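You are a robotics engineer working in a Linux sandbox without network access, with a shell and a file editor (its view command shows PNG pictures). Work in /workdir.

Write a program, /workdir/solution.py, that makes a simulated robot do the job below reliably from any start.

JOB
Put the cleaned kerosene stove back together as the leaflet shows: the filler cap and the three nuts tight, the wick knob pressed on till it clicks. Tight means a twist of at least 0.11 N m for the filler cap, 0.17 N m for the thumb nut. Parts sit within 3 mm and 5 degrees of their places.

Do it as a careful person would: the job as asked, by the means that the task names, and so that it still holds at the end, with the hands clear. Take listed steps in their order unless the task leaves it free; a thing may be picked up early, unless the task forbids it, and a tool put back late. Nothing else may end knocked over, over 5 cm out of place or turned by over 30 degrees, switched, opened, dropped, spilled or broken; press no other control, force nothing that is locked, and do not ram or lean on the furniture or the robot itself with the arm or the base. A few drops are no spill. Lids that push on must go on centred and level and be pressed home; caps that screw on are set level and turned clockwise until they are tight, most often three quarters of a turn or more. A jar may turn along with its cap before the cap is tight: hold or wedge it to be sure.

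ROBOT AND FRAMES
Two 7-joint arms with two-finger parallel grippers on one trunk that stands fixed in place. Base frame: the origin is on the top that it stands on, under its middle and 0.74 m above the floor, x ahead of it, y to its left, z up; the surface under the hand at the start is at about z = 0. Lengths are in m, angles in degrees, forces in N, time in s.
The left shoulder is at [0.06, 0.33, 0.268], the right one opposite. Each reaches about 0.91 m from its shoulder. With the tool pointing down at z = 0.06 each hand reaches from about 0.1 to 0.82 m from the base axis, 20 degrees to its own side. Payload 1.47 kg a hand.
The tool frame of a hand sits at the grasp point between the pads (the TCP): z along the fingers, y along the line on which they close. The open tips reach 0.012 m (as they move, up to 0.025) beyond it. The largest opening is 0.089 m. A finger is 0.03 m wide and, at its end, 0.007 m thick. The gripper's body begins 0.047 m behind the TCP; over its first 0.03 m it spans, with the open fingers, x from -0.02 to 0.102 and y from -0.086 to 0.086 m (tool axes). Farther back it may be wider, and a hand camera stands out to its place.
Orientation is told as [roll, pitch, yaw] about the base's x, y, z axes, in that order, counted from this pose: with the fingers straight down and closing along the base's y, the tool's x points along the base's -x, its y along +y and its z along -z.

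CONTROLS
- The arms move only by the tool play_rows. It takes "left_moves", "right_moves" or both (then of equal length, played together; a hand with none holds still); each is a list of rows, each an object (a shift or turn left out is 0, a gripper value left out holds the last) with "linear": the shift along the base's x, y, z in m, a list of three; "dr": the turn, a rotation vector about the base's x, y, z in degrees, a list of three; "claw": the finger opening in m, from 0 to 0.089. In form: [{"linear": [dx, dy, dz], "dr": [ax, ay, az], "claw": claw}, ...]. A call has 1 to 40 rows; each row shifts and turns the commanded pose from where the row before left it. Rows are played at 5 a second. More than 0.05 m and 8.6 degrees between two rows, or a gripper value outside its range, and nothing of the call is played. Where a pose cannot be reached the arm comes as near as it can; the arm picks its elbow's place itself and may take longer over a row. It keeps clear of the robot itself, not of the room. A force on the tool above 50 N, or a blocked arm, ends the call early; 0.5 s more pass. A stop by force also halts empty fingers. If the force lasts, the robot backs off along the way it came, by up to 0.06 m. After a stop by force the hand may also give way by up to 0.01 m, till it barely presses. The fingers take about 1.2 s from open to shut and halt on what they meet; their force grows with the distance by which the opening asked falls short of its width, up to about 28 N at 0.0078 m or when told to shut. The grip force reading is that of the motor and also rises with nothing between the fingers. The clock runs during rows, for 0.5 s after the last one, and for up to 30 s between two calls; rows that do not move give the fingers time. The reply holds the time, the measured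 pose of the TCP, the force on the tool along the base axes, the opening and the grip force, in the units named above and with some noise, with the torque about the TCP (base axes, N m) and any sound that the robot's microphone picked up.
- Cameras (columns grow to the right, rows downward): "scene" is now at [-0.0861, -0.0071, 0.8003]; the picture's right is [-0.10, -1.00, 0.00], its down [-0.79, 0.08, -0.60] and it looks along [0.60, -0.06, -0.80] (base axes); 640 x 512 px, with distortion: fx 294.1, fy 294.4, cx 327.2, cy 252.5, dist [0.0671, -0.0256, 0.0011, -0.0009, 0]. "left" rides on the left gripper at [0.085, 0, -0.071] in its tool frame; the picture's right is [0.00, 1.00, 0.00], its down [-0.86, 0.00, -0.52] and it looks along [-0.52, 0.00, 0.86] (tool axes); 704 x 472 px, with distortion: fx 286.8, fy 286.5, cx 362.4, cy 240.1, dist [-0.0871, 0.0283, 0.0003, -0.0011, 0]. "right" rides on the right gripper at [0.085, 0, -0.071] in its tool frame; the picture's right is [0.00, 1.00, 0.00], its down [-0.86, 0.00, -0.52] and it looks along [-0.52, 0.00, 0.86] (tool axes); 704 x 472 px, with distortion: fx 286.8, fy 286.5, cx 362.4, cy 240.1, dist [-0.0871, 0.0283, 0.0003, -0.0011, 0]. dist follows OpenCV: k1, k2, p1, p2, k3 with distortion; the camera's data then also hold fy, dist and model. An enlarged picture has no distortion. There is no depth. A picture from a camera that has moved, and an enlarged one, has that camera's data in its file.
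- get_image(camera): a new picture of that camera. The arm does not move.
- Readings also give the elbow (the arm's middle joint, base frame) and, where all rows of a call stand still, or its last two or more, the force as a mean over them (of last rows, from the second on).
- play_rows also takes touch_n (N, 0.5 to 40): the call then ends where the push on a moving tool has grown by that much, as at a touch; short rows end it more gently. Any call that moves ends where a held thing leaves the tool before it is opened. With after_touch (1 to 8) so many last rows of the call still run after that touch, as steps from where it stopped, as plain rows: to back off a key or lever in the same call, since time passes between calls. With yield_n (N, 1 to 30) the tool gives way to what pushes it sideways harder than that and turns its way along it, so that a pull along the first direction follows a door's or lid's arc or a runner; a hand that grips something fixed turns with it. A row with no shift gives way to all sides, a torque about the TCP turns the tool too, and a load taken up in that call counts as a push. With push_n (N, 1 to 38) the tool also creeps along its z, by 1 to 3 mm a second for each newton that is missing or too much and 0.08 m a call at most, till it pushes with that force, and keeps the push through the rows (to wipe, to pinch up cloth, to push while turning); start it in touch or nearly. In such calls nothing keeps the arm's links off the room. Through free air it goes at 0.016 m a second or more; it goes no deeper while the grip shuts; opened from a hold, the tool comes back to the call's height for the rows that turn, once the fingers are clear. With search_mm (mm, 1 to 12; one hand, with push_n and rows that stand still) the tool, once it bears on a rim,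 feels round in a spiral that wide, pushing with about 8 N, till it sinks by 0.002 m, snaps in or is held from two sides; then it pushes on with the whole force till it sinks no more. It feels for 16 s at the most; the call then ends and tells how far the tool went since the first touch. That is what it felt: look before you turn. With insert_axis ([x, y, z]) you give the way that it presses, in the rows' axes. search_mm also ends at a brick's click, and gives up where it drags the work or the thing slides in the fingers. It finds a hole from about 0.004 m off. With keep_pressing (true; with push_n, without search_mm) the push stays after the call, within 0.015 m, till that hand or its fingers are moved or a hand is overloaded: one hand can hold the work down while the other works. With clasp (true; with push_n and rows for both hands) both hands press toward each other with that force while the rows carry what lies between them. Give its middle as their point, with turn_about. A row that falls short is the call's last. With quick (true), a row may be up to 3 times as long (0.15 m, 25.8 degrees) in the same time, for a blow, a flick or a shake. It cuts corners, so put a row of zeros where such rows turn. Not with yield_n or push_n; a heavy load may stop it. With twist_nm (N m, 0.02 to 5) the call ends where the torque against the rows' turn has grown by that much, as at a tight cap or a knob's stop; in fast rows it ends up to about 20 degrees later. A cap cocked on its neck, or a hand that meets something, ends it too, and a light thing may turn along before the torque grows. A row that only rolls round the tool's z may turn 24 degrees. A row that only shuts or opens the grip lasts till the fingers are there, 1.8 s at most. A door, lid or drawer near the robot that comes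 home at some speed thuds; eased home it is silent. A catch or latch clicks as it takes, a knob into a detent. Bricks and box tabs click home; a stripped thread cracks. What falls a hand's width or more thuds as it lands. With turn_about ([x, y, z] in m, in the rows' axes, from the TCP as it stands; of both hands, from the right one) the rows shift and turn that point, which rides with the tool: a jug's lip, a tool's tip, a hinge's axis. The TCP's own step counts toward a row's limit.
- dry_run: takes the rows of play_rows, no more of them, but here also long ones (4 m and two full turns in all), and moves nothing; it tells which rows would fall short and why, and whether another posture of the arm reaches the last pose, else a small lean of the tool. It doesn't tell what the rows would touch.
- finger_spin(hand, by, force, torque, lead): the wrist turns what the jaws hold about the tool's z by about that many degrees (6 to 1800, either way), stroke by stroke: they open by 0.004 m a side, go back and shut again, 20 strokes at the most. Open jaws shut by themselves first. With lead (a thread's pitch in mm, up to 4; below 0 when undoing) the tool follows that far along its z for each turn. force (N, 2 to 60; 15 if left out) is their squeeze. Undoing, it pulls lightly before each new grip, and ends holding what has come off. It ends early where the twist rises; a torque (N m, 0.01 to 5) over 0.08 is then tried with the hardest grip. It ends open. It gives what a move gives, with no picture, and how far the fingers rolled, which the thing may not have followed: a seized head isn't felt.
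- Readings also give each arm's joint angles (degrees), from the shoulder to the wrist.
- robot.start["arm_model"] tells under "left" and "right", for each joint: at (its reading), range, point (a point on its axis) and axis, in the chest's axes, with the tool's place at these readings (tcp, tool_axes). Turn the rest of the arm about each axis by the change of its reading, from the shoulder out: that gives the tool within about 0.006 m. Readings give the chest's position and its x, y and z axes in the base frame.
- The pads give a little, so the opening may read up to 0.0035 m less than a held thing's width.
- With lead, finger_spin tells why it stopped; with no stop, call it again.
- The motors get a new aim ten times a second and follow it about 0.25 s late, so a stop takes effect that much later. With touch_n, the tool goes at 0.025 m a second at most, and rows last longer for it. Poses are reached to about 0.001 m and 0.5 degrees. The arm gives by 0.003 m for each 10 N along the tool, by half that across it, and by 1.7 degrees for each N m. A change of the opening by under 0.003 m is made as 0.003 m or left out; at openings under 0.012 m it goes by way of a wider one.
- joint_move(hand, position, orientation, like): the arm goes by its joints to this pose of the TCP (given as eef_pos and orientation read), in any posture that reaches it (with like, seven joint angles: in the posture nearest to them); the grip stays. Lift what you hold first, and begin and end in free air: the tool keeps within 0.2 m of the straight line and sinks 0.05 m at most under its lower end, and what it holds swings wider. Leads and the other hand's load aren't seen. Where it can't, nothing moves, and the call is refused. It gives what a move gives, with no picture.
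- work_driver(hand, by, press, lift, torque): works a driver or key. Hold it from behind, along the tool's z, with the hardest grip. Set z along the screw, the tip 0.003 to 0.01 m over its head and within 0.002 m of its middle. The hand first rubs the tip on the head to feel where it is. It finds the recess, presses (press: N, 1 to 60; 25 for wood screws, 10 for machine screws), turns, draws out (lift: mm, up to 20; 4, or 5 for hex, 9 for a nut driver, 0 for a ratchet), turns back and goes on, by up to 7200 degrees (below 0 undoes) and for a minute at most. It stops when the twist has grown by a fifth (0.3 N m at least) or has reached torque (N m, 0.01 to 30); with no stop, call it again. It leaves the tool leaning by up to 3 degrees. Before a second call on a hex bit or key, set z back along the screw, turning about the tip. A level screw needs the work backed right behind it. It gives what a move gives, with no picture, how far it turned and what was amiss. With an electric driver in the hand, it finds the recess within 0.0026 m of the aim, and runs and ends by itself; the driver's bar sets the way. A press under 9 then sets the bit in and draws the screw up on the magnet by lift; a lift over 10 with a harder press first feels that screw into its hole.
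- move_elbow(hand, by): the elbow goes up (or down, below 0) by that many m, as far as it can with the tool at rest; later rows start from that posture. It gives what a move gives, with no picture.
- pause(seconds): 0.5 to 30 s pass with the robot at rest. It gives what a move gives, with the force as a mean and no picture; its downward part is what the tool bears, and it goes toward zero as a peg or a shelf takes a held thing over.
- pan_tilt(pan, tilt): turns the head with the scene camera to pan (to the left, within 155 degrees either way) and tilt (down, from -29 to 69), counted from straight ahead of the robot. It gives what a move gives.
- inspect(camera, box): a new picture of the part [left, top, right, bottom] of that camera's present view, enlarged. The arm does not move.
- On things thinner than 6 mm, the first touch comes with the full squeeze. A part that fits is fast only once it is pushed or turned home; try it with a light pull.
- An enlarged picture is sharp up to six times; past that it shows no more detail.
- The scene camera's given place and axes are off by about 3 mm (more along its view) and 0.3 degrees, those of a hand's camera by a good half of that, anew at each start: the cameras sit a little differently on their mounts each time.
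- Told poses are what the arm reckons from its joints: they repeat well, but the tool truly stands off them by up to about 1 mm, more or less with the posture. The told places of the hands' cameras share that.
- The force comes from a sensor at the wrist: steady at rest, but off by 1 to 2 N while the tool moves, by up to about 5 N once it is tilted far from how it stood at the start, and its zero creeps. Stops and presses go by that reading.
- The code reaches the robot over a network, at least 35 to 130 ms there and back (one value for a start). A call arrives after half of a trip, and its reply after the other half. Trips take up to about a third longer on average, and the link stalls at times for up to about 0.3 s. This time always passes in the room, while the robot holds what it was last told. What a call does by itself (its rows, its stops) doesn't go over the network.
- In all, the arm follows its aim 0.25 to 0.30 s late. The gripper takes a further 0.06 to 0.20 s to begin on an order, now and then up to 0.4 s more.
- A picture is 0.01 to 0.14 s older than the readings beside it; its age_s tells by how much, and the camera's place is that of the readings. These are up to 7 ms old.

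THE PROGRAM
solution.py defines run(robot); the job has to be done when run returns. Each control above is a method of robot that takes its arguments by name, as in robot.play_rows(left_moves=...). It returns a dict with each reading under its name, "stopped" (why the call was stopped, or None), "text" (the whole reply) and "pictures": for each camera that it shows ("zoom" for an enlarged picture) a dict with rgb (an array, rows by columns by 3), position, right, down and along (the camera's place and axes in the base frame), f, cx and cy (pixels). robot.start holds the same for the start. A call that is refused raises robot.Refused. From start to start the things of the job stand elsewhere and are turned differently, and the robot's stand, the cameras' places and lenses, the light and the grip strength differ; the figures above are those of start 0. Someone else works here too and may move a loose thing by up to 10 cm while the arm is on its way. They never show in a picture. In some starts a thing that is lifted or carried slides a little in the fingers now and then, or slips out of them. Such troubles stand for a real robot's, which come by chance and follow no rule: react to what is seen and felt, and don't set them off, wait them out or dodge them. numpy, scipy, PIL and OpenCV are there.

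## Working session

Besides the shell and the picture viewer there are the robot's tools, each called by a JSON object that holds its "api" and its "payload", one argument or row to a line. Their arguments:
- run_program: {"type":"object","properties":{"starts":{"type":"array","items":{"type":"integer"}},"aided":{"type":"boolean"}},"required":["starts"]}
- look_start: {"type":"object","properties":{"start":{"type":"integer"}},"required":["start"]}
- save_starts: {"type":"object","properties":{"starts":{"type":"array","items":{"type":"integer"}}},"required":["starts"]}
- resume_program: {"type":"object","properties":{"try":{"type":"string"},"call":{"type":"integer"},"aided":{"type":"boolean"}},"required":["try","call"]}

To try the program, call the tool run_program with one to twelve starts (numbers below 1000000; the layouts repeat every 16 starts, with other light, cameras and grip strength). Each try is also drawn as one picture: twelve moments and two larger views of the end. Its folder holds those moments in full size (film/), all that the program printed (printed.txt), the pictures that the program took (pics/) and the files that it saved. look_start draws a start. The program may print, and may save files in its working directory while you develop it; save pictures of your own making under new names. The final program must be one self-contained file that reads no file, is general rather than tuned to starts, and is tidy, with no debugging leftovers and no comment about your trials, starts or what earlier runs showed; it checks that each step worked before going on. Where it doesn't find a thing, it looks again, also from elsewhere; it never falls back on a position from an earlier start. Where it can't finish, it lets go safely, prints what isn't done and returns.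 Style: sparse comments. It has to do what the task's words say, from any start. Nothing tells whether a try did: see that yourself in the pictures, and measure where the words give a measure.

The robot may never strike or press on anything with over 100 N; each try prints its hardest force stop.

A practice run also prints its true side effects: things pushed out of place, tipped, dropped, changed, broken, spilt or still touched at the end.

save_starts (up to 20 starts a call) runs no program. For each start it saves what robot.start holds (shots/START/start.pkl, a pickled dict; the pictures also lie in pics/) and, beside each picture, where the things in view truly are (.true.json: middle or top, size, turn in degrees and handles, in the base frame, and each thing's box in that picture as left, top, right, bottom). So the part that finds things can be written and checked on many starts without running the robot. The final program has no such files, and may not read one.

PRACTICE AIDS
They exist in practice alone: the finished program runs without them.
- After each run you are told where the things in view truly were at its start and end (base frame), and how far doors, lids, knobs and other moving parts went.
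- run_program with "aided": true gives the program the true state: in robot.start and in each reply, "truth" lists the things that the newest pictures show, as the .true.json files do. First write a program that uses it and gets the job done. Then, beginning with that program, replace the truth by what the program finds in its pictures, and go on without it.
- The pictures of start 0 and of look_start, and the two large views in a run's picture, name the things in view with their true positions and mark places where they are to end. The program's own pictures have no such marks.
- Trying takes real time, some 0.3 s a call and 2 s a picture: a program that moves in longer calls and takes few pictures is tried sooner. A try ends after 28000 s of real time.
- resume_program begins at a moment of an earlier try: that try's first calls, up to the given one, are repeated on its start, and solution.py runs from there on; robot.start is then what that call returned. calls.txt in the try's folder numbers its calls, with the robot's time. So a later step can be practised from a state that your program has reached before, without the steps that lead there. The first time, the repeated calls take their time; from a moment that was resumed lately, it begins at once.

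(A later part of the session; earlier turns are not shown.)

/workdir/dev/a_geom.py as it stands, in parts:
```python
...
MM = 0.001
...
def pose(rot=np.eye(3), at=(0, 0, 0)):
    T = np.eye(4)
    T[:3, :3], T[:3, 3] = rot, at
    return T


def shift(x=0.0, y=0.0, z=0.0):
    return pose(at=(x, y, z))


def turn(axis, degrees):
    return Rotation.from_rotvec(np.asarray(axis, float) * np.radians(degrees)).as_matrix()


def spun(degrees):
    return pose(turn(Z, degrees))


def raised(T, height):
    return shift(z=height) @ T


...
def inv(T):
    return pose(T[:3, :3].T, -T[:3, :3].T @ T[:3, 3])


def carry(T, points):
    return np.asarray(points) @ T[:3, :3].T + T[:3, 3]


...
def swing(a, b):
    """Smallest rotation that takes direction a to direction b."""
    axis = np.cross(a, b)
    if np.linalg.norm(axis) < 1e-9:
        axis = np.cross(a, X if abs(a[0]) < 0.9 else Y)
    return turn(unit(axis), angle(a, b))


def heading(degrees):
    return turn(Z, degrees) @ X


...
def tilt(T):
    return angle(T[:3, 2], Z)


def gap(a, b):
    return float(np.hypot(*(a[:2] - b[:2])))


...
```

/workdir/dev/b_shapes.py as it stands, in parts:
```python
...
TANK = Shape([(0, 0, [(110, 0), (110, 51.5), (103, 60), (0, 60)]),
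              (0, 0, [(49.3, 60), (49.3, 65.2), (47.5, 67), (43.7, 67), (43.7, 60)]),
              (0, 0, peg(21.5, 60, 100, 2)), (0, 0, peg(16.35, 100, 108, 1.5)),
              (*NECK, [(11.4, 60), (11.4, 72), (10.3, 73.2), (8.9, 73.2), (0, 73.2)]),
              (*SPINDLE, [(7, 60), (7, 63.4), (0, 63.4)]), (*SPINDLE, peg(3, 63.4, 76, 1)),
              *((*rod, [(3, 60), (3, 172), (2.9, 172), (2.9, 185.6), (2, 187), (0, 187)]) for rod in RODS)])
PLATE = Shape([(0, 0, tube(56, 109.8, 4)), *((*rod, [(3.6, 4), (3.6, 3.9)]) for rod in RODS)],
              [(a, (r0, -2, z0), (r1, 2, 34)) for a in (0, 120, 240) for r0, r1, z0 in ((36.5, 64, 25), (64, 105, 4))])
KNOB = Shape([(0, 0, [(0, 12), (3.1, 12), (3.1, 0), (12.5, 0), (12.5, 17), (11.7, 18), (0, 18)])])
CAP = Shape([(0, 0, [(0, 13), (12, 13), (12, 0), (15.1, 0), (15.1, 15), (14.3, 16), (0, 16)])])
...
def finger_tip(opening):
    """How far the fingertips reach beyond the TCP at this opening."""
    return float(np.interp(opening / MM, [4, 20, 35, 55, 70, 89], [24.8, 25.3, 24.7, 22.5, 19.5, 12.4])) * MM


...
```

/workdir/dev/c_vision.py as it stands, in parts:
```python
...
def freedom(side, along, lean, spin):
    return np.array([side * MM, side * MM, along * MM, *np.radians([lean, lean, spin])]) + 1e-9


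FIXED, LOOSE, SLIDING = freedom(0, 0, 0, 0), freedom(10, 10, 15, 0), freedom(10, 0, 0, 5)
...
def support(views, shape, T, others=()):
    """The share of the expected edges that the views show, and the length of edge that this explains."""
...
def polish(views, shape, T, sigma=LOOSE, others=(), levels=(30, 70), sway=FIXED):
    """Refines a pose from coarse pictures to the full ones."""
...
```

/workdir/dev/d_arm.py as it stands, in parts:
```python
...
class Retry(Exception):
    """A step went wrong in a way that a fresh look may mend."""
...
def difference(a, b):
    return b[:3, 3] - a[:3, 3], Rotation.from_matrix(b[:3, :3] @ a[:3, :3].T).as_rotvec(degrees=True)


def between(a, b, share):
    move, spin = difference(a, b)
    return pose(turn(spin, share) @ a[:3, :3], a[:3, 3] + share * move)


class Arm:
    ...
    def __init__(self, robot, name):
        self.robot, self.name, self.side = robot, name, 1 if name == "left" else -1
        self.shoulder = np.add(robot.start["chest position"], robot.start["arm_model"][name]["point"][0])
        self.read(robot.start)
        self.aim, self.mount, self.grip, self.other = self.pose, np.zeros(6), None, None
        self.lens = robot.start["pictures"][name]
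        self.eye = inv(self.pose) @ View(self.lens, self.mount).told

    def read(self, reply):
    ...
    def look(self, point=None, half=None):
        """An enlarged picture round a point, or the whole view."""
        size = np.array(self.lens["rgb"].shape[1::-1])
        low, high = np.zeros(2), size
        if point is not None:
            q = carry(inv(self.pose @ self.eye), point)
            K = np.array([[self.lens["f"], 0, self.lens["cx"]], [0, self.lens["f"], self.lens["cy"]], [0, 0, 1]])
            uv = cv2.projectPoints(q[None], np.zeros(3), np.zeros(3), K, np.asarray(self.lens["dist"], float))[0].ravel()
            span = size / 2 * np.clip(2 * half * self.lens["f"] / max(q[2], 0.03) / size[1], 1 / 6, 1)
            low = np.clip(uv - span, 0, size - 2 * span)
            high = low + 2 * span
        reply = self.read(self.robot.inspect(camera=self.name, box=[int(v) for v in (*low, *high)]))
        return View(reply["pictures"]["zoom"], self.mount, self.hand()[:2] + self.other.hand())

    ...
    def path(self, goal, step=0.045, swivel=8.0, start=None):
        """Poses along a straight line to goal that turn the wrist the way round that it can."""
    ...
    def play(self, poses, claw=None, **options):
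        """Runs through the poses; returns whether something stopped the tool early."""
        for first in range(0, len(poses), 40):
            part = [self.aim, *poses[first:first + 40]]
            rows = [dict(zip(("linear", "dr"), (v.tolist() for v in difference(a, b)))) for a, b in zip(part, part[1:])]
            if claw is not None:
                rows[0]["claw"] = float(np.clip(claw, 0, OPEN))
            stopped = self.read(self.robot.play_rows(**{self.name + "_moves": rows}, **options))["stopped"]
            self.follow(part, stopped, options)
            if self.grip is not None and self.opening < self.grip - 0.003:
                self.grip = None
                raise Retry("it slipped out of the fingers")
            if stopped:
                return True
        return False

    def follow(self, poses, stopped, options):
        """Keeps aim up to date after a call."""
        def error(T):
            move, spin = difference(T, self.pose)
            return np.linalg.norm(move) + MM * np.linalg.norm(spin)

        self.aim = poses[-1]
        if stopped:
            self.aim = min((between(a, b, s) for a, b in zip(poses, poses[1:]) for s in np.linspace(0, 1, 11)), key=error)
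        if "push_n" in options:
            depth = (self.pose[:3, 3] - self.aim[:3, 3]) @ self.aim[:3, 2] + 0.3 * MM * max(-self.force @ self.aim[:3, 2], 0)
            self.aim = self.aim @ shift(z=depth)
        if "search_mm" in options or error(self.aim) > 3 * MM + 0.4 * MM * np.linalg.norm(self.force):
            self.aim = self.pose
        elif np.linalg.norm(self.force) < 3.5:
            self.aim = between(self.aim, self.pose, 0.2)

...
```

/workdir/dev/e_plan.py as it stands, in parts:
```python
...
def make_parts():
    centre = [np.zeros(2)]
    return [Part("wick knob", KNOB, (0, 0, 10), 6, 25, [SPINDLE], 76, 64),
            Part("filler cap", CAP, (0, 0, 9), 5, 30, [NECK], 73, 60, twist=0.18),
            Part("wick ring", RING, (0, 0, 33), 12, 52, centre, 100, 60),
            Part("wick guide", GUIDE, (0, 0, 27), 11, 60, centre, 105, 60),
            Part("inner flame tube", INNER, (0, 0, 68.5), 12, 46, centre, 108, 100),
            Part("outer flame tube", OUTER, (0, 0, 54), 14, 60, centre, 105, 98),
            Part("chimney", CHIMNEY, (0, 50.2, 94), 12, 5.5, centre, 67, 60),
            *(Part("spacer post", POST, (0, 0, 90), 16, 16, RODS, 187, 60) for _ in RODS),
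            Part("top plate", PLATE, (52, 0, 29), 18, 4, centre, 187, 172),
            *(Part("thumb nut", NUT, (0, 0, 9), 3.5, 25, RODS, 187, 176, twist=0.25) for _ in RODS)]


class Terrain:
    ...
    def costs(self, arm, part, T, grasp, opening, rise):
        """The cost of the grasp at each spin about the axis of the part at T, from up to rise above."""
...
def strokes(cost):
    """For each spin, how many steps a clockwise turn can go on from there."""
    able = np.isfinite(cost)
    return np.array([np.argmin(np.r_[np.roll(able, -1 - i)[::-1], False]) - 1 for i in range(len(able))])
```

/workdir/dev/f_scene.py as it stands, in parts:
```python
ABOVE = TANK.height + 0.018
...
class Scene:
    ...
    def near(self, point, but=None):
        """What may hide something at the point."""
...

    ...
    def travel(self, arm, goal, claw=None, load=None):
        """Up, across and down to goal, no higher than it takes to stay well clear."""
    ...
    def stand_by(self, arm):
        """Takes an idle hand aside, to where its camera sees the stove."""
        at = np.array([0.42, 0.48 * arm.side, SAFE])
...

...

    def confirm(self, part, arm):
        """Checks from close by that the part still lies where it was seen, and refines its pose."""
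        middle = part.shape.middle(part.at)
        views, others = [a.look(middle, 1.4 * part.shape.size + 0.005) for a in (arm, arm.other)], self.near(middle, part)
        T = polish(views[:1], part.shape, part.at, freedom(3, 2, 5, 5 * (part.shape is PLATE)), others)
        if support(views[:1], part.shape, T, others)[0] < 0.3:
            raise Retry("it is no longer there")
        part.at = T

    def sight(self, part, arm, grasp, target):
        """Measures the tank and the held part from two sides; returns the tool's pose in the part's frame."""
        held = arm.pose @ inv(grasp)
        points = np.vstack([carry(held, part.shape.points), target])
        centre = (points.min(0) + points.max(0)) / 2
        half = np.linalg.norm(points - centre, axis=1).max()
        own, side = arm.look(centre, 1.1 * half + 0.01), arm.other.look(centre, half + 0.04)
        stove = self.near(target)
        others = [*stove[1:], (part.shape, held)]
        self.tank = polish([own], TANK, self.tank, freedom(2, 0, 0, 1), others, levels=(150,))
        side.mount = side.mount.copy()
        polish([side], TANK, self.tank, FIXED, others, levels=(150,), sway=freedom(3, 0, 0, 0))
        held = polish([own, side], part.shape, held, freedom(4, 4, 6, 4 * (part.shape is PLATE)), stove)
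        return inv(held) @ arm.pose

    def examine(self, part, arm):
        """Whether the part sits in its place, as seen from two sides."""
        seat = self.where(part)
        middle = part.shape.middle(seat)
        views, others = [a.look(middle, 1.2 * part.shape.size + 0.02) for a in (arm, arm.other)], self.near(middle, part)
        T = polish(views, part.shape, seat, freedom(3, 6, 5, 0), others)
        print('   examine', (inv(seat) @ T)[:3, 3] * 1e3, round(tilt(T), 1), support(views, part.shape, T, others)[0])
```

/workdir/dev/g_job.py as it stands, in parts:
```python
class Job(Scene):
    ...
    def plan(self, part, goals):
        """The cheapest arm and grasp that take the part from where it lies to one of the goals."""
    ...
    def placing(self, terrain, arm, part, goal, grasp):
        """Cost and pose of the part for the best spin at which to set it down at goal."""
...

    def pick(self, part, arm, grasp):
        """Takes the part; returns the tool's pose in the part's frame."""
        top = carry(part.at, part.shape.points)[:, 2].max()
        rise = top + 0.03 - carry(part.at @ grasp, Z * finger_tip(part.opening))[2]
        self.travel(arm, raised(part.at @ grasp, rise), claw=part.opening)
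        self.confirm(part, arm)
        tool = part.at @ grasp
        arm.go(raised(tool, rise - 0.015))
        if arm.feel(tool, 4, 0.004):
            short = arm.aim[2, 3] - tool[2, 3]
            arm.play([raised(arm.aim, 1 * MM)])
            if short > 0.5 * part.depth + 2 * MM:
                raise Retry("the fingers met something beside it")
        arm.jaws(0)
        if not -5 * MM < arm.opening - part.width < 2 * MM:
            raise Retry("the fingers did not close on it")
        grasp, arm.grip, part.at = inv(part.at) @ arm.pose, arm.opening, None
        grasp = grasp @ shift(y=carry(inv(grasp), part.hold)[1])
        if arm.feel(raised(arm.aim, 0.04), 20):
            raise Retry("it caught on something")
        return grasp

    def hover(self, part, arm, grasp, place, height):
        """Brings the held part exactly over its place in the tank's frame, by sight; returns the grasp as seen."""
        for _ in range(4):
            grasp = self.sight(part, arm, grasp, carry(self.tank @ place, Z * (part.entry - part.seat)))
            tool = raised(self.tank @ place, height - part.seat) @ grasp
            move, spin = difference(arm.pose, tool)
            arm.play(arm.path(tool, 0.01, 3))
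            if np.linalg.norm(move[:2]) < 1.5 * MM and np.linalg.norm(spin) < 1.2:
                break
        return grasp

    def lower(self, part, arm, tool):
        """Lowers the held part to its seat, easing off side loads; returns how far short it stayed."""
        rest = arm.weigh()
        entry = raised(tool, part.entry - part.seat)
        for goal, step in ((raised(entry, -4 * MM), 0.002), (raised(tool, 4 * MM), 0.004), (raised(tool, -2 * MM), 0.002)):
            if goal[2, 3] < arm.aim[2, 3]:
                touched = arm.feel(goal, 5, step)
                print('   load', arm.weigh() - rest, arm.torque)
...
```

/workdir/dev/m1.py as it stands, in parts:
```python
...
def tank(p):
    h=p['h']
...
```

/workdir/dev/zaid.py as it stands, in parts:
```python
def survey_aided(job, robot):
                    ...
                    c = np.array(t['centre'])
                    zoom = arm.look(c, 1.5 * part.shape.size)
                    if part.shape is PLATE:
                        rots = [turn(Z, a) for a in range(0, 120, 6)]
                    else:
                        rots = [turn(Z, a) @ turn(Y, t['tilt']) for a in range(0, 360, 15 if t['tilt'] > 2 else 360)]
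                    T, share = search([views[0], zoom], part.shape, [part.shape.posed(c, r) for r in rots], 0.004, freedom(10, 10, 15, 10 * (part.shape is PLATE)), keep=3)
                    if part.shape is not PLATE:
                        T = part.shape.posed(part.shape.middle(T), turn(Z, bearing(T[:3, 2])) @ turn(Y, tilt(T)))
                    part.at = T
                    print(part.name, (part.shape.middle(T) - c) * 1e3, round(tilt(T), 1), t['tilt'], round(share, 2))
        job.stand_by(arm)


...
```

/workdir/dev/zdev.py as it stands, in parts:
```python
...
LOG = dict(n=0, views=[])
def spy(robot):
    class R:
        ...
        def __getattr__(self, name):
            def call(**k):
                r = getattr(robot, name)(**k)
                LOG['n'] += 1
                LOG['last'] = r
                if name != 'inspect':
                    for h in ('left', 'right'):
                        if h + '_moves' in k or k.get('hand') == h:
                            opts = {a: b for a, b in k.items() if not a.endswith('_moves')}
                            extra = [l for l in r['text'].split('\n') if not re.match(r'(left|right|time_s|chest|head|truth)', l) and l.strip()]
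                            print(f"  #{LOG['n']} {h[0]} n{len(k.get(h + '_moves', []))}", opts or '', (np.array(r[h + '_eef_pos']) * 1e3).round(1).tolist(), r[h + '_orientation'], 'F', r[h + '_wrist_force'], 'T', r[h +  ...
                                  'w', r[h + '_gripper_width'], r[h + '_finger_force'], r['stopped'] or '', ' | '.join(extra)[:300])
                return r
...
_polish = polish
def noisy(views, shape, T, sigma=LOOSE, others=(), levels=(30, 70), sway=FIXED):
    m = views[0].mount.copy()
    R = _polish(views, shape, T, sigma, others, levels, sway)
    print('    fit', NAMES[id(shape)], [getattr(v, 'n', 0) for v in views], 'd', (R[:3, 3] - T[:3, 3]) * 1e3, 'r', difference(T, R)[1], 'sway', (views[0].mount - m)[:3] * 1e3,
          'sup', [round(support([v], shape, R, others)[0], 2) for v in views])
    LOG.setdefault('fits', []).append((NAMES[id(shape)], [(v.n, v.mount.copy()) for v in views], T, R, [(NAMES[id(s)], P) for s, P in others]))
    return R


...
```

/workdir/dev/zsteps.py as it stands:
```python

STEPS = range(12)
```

```bash
cd /workdir/dev; python3 - <<'E'
s=open('b_shapes.py').read()
s=s.replace("(12.5, 0), (12.5, 17), (11.7, 18), (0, 18)","(12.9, 0), (12.9, 17), (12, 18), (0, 18)")
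open('b_shapes.py','w').write(s)
s=open('c_vision.py').read()
s=s.replace("levels=(30, 70)","levels=(30, 60, 120)")
open('c_vision.py','w').write(s)
s=open('zdev.py').read()
s=s.replace("levels=(30, 70)","levels=(30, 60, 120)").replace("round(support([v], shape, R, others)[0], 2)","round(float(support([v], shape, R, others)[0]), 2)")
s=s.replace("if h + '_moves' in k or k.get('hand') == h:","if h + '_moves' in k or k.get('hand') == h or name == 'pause' and LOG.get('h') == h:\n                            LOG['h'] = h")
s=s.replace("r['stopped'] or ''","(r['stopped'] or '')[:75]")
open('zdev.py','w').write(s)

s=open('d_arm.py').read()
s=s.replace("self.other = self.pose, np.zeros(6), None, None","self.other, self.moving = self.pose, np.zeros(6), None, None, False")
s=s.replace('''        size = np.array(self.lens["rgb"].shape[1::-1])
''','''        if self.moving:
            self.settle()
        size = np.array(self.lens["rgb"].shape[1::-1])
''')
a=s.index('    def follow(')
s=s[:a]+'''    def follow(self, poses, stopped):
        """Keeps aim up to date after a call."""
        def error(T):
            move, spin = difference(T, self.pose)
            return np.linalg.norm(move) + MM * np.linalg.norm(spin)

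        self.aim, self.moving = poses[-1], True
        if stopped:
            self.aim = min((between(a, b, s) for a, b in zip(poses, poses[1:]) for s in np.linspace(0, 1, 11)), key=error)
        if error(self.aim) > 3 * MM + 0.8 * MM * np.linalg.norm(self.force):
            self.aim = self.pose

    def settle(self):
        """Waits till the tool is at rest; returns the force on it."""
        self.read(self.robot.pause(seconds=0.5))
        self.moving = False
        return self.force

    def go(self, *goals, claw=None):
        """A move through free air."""
        for goals in (goals, goals[-1:]):
            poses = []
            for goal in goals:
                poses += poses[-1:] + self.path(goal, start=poses[-1] if poses else None)
            if self.play(poses, claw):
                raise Retry("the hand was stopped on its way")
            move, spin = difference(self.pose, goals[-1])
            if np.linalg.norm(move) < 3 * MM and np.linalg.norm(spin) < 2:
                return
        raise Retry("the hand fell short of its goal")

    def steer(self, goal, point=np.zeros(3)):
        """A small, exact move: the measured place of a point of the tool decides."""
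        self.play(self.path(goal, 0.01, 3))
        for _ in range(3):
            self.settle()
            error = carry(goal, point) - carry(self.pose, point)
            if np.linalg.norm(error[:2]) < 0.5 * MM:
                break
            self.step(0.8 * error)

    def step(self, move):
        self.play([pose(at=move) @ self.aim])

    def feel(self, height, force=5.0, step=0.005):
        """A slow move up or down that ends at a touch; returns whether it did."""
        return self.play(self.path(raised(self.aim, height), step), touch_n=force)

    def jaws(self, opening):
        self.grip = None
        self.play([self.aim], claw=opening)
'''
s=s.replace("self.follow(part, stopped, options)","self.follow(part, stopped)")
open('d_arm.py','w').write(s)

s=open('f_scene.py').read()
a=s.index('    def confirm(')
s=s[:a]+'''    def confirm(self, part, arm):
        """Checks from close by that the part still lies where it was seen, and refines its pose."""
        middle = part.shape.middle(part.at)
        views, others = [arm.look(middle, 1.4 * part.shape.size + 0.005)], self.near(middle, part)
        lean = 0 if tilt(part.at) < 0.01 else 5
        T = polish(views, part.shape, part.at, freedom(3, 0.05, lean, 5 * (part.shape is PLATE)), others)
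        if support(views, part.shape, T, others)[0] < 0.3:
            raise Retry("it is no longer there")
        part.at = T

    def sight(self, part, arm, grasp, target):
        """Measures the tank and the held part from two sides; returns the tool's pose in the part's frame."""
        wide = arm.look(self.tank[:3, 3] + 0.1 * Z, 0.14)
        held = arm.pose @ inv(grasp)
        points = np.vstack([carry(held, part.shape.points), target])
        centre = (points.min(0) + points.max(0)) / 2
        half = np.linalg.norm(points - centre, axis=1).max()
        own, side = arm.look(part.shape.middle(held), 1.2 * part.shape.size + 0.015), arm.other.look(centre, half + 0.04)
        stove = self.near(target)
        others = [*stove[1:], (part.shape, held)]
        self.tank = polish([wide, own], TANK, self.tank, freedom(2, 0, 0, 1), others, levels=(100, 200))
        side.mount = side.mount.copy()
        polish([side], TANK, self.tank, FIXED, others, levels=(100, 200), sway=freedom(3, 0, 0, 0))
        fits = [polish([own, side], part.shape, held, freedom(4, 4, lean, 4 * (part.shape is PLATE)), stove) for lean in (0, 8)]
        level, leaning = (support([own, side], part.shape, T, stove)[0] for T in fits)
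        return inv(fits[bool(leaning > level + 0.04)]) @ arm.pose

'''+s[s.index('    def examine('):]
open('f_scene.py','w').write(s)

s=open('zaid.py').read()
s=s.replace("turn(Y, tilt(T)))","turn(Y, tilt(T) * (tilt(T) > 3)))")
s=s.replace("                    part.at = T\n","                    elif tilt(T) < 1.5:\n                        T = pose(swing(T[:3, 2], Z) @ T[:3, :3], T[:3, 3])\n                    part.at = T\n")
open('zaid.py','w').write(s)

s=open('g_job.py').read()
a=s.index('    def pick(')
s=s[:a]+'''    def pick(self, part, arm, grasp):
        """Takes the part; returns the tool's pose in the part's frame."""
        top = carry(part.at, part.shape.points)[:, 2].max()
        rise = top + 0.03 - carry(part.at @ grasp, Z * finger_tip(part.opening))[2]
        self.travel(arm, raised(part.at @ grasp, rise), claw=part.opening)
        self.confirm(part, arm)
        tool = part.at @ grasp
        arm.steer(raised(tool, rise - 0.02))
        if arm.feel(0.02 - rise, 4, 0.004):
            short = arm.pose[2, 3] - tool[2, 3]
            arm.step(1 * MM * Z)
            if short > 0.5 * part.depth + 2 * MM:
                raise Retry("the fingers met something beside it")
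        arm.jaws(0)
        if not -5 * MM < arm.opening - part.width < 2 * MM:
            raise Retry("the fingers did not close on it")
        grasp, arm.grip, part.at = inv(part.at) @ arm.pose, arm.opening, None
        grasp = grasp @ shift(y=carry(inv(grasp), part.hold)[1])
        if arm.feel(0.04, 20):
            raise Retry("it caught on something")
        return grasp

    def hover(self, part, arm, grasp, place, height):
        """Brings the held part over its place in the tank's frame, by sight; returns the grasp as seen."""
        for _ in range(4):
            grasp = self.sight(part, arm, grasp, carry(self.tank @ place, Z * (part.entry - part.seat)))
            tool = raised(self.tank @ place, height - part.seat) @ grasp
            move, spin = difference(arm.pose, tool)
            arm.play(arm.path(tool, 0.01, 3))
            if np.linalg.norm(move[:2]) < 2.5 * MM and np.linalg.norm(spin) < 2:
                break
        return grasp

    def enter(self, part, arm, tool, foot):
        """Dabs the held part on what guides it until it goes on."""
        entry = raised(tool, part.entry - part.seat)
        for radius, around in [(0, 0), *((1.3, a) for a in range(0, 360, 60)), *((2.5, a) for a in range(0, 360, 40))]:
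            arm.steer(pose(at=(radius * heading(around) + 2.5 * Z) * MM) @ entry, foot)
            arm.feel(-8 * MM, 3, 0.0015)
            print('   entered', (entry[2, 3] - arm.pose[2, 3]) * 1e3)
            if arm.pose[2, 3] < entry[2, 3] - 2.5 * MM or part.twist:
                return
            arm.step(4 * MM * Z)
        raise Retry("it would not go on")

    def lower(self, part, arm, tool, rest):
        """Slides the held part down to its seat, easing off side loads; returns how far short it stayed."""
        stuck = 0
        while stuck < 3:
            load, height = arm.settle() - rest, arm.pose[2, 3] - tool[2, 3]
            print('   load', load, 'height', height * 1e3)
            if np.linalg.norm(load[:2]) > 1.2:
                arm.step(np.clip(load * [1, 1, 0] * 0.25, -1, 1) * MM)
            touched = arm.feel(-min(height + 3 * MM, 0.035), 3 + stuck, 0.004 if height > 0.03 else 0.002)
            if touched and arm.pose[2, 3] - tool[2, 3] < 1.5 * MM or height < -3 * MM:
                break
            stuck = stuck + 1 if height - (arm.pose[2, 3] - tool[2, 3]) < 1 * MM else 0
        return arm.pose[2, 3] - tool[2, 3]

    def fit(self, part):
        places = [shift(*(xy * MM), part.seat) for xy in part.places]
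        places = [P for P in places if not any(o.shape is part.shape and o.place is not None and gap(o.place[:3, 3], P[:3, 3]) < 0.01 for o in self.parts)]
        arm, grasp = self.plan(part, [self.tank @ P for P in places])
        self.stand_by(arm.other)
        grasp = self.pick(part, arm, grasp)
        terrain = self.terrain()
        _, seat = min((self.placing(terrain, arm, part, self.tank @ P, grasp) for P in places), key=lambda item: item[0])
        place = inv(self.tank) @ seat
        self.travel(arm, raised(seat, ABOVE - part.seat) @ grasp, load=(part.shape, inv(grasp)))
        grasp = self.hover(part, arm, grasp, place, ABOVE)
        if part.entry + 0.04 < ABOVE:
            arm.feel(part.entry + 0.015 - ABOVE)
            grasp = self.hover(part, arm, grasp, place, part.entry + 0.015)
        rest, tool = arm.settle(), self.tank @ place @ grasp
        self.enter(part, arm, tool, inv(grasp)[:3, 3])
        if part.twist:
            arm.feel(-0.012, 3, 0.0015)
            self.screw(part, arm, place, grasp)
        else:
            print('   short', self.lower(part, arm, tool, rest) * 1e3)
        self.unload(arm, rest)
        arm.jaws(part.release)
        if part.shape is KNOB:
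            self.press(part, arm, tool, grasp)
        arm.feel(0.03, 10)
        arm.go(raised(arm.aim, max(ABOVE - part.seat - part.hold[2] + part.depth - 0.03, 0.02)))
        part.place = place
        self.examine(part, arm)

    def unload(self, arm, rest):
        for _ in range(4):
            load = arm.settle() - rest
            if np.linalg.norm(load) < 2.5:
                break
            arm.step(np.clip(load * [0.25, 0.25, 0.4], -4, 4) * MM)

    def press(self, part, arm, tool, grasp):
        arm.go(raised(arm.aim, 0.03))
        arm.jaws(0)
        top = carry(tool @ inv(grasp), Z * part.shape.height)
        T = tool.copy()
        T[:3, 3] = top - T[:3, 2] * finger_tip(0)
        arm.steer(raised(T, 0.012))
        rest = arm.settle()
        arm.feel(-0.016, 3, 0.002)
        for k in range(25):
            load = arm.settle() - rest
            arm.step(np.r_[np.clip(load[:2] * 0.3, -1.5, 1.5), -2] * MM)
            if 'click' in arm.said or load[2] > 40:
                break
        self.unload(arm, rest)

    def screw(self, part, arm, place, grasp):
        terrain, seat = self.terrain(), self.tank @ place
        for stroke in range(18):
            T = arm.aim @ inv(grasp)
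            steps = strokes(terrain.costs(arm, part, T, grasp, part.release, 0))[0]
            print('   stroke', steps, (inv(seat) @ arm.pose @ inv(grasp))[:3, 3] * 1e3)
            done = 0
            while done < steps * 10:
                span = min(steps * 10 - done, 40 if stroke < 2 else 300)
                T = arm.aim @ inv(grasp)
                T = raised(T, arm.pose[2, 3] - arm.aim[2, 3] - 2 * MM)
                if arm.play([T @ spun(-a) @ grasp for a in np.arange(5, span + 1, 5)], twist_nm=part.twist):
                    arm.settle()
                    return
                done += span
            arm.step(2 * MM * Z)
            arm.jaws(part.release)
            T = arm.aim @ inv(grasp)
            arm.go(T @ spun(steps * 10) @ grasp)
            arm.jaws(0)
'''
open('g_job.py','w').write(s)
E
sed -i 's/(0, 0, 10), 6, 25,/(0, 0, 10), 6, 26,/' e_plan.py; ./build.sh zdev.py zaid.py zsteps.py
```

```text
1041 ../solution.py
```

{"api": "run_program", "payload": {
  "starts": [4],
  "aided": true
}}

```text
start 4: the program ran to its end; ended at 385 s after 335 calls; force stops 0; side effects: none; picture: runs/012_start4/film.png
truly, at the start (base frame, m): kerosene stove tank middle [0.509, 0.071, 0.094], turned 81.0 degrees; wick ring middle [0.636, -0.334, 0.031], turned 41.0 degrees; wick guide middle [0.582, -0.116, 0.027], turned 93.0 degrees; inner flame tube middle [0.566, -0.211, 0.043], turned 93.0 degrees; outer flame tube middle [0.454, -0.12, 0.042], turned 110.0 degrees; stove chimney middle [0.47, -0.345, 0.061], turned 162.0 degrees; stove top plate middle [0.493, 0.421, 0.035], turned 83.0 degrees; spacer post middle [0.654, -0.262, 0.064], turned 93.0 degrees; spacer post middle [0.65, -0.192, 0.064], turned 93.0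 degrees; spacer post middle [0.646, -0.122, 0.064], turned 93.0 degrees; filler cap middle [0.494, 0.274, 0.013], turned -140.0 degrees; wick knob middle [0.676, 0.523, 0.017], turned 109.0 degrees; thumb nut middle [0.649, 0.282, 0.015], turned -110.0 degrees; thumb nut middle [0.658, 0.407, 0.015], turned -155.0 degrees; thumb nut middle [0.65, 0.458, 0.015], turned 83.0 degrees; stove leaflet middle [0.216, 0.024, 0.133], turned 84.0 degrees
truly, at the end (base frame, m): kerosene stove tank middle [0.509, 0.071, 0.094], turned 81.0 degrees; wick ring middle [0.509, 0.071, 0.083], turned 91.0 degrees; wick guide middle [0.54, -0.156, 0.027], turned 92.0 degrees; inner flame tube middle [0.566, -0.211, 0.043], turned 93.0 degrees; outer flame tube middle [0.454, -0.12, 0.042], turned 110.0 degrees; stove chimney middle [0.47, -0.345, 0.061], turned 162.0 degrees; stove top plate middle [0.493, 0.421, 0.035], turned 83.0 degrees; spacer post middle [0.654, -0.262, 0.064], turned 93.0 degrees; spacer post middle [0.65, -0.192, 0.064], turned 93.0 degrees; spacer post middle [0.646, -0.122, 0.064], turned 93.0 degrees; filler cap middle [0.592, 0.058, 0.072], turned 37.0 degrees; wick knob middle [0.478, 0.149, 0.073], turned 21.0 degrees; thumb nut middle [0.649, 0.282, 0.015], turned -110.0 degrees; thumb nut middle [0.658, 0.407, 0.015], turned -155.0 degrees; thumb nut middle [0.65, 0.458, 0.015], turned 83.0 degrees; first stove board middle [0.536, -0.213, 0.019], turned 93.0 degrees
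  
  #321 r n0 {'seconds': 0.5} [506.6, 71.2, 145.4] [-0.1, 0.0, 171.0] F [-0.2, -0.1, -0.2] T [0.02, 0.0, 0.0] w 0.0512 27.5  
  #322 r n6 {'touch_n': 3} [506.7, 71.4, 137.4] [-0.1, -0.1, 171.0] F [-0.3, -0.2, -0.5] T [0.02, -0.02, -0.01] w 0.0512 27.8  
   entered 5.629972356078539
  #323 r n0 {'seconds': 0.5} [506.8, 71.4, 137.6] [-0.1, 0.0, 171.0] F [-0.4, -0.2, -0.5] T [0.03, -0.04, -0.01] w 0.0512 27.4  
   load [-0.1 -0.2 -0.3] height 34.57002764392148
  #324 r n9 {'touch_n': 3} [506.6, 71.1, 103.7] [-0.1, 0.0, 171.0] F [-0.4, 0.2, 0.5] T [-0.02, -0.05, -0.01] w 0.0512 27.1 stopped in row 9 (right hand): the force on the tool changed by as much as  stopped in row 9 (right hand): the force on the tool changed by as much as was asked; the commanded pose now lies on the row's line, as far along as the tool got
   short 0.6700276439214753
  #325 r n0 {'seconds': 0.5} [506.6, 71.1, 103.7] [-0.1, 0.0, 171.0] F [0.0, 0.1, 0.1] T [-0.03, 0.01, -0.01] w 0.0512 27.2  
  #326 r n1  [506.6, 71.0, 103.6] [-0.1, 0.0, 171.0] F [-0.1, 0.0, -0.3] T [0.0, 0.0, 0.0] w 0.0611 0.0  
  #327 r n6 {'touch_n': 10} [506.3, 71.4, 133.5] [-0.1, 0.0, 171.0] F [-0.1, -0.3, -0.1] T [0.03, 0.0, -0.01] w 0.0611 0.0  
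  #328 r n3  [506.6, 71.5, 227.1] [-0.1, 0.0, 171.0] F [-0.1, -0.1, -0.5] T [0.01, 0.0, -0.01] w 0.0611 0.0  
  #329 r n0 {'seconds': 0.5} [506.6, 71.7, 226.9] [-0.1, 0.0, 171.0] F [-0.1, 0.2, -0.3] T [-0.03, 0.01, -0.01] w 0.0611 0.1  
    fit RING [330, 331] d [ 0.42  -0.224  0.559] r [-0.033 -0.27   0.002] sway [-0. -0. -0.] sup [0.64, 0.26]
   examine [-0.302 -0.368  0.559] 0.3 0.4722325260380519
== 3 wick guide
  #332 r n1  [506.7, 71.4, 229.6] [-0.1, 0.0, 171.0] F [-0.3, -0.1, -0.3] T [0.02, -0.03, 0.0] w 0.0611 0.2  
  #333 r n12  [579.7, -117.2, 94.0] [0.2, -0.2, -136.4] F [-0.3, 0.0, -0.5] T [0.0, -0.03, 0.0] w 0.0703 0.1  
  #334 r n0 {'seconds': 0.5} [579.9, -117.3, 94.4] [0.2, -0.1, -136.5] F [-0.4, 0.0, -0.5] T [-0.01, -0.05, -0.01] w 0.0703 0.0  
    fit GUIDE [335] d [-2.718 -1.571  0.001] r [ 0. -0.  0.] sway [ 0. -0.  0.] sup [0.11]
Traceback (most recent call last):
  File "solution.py", line 1036, in run
    job.fit(job.parts[k])
    ~~~~~~~^^^^^^^^^^^^^^
  File "solution.py", line 867, in fit
    grasp = self.pick(part, arm, grasp)
  File "solution.py", line 808, in pick
    self.confirm(part, arm)
    ~~~~~~~~~~~~^^^^^^^^^^^
  File "solution.py", line 748, in confirm
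    raise Retry("it is no longer there")
<run_path>.Retry: it is no longer there
```

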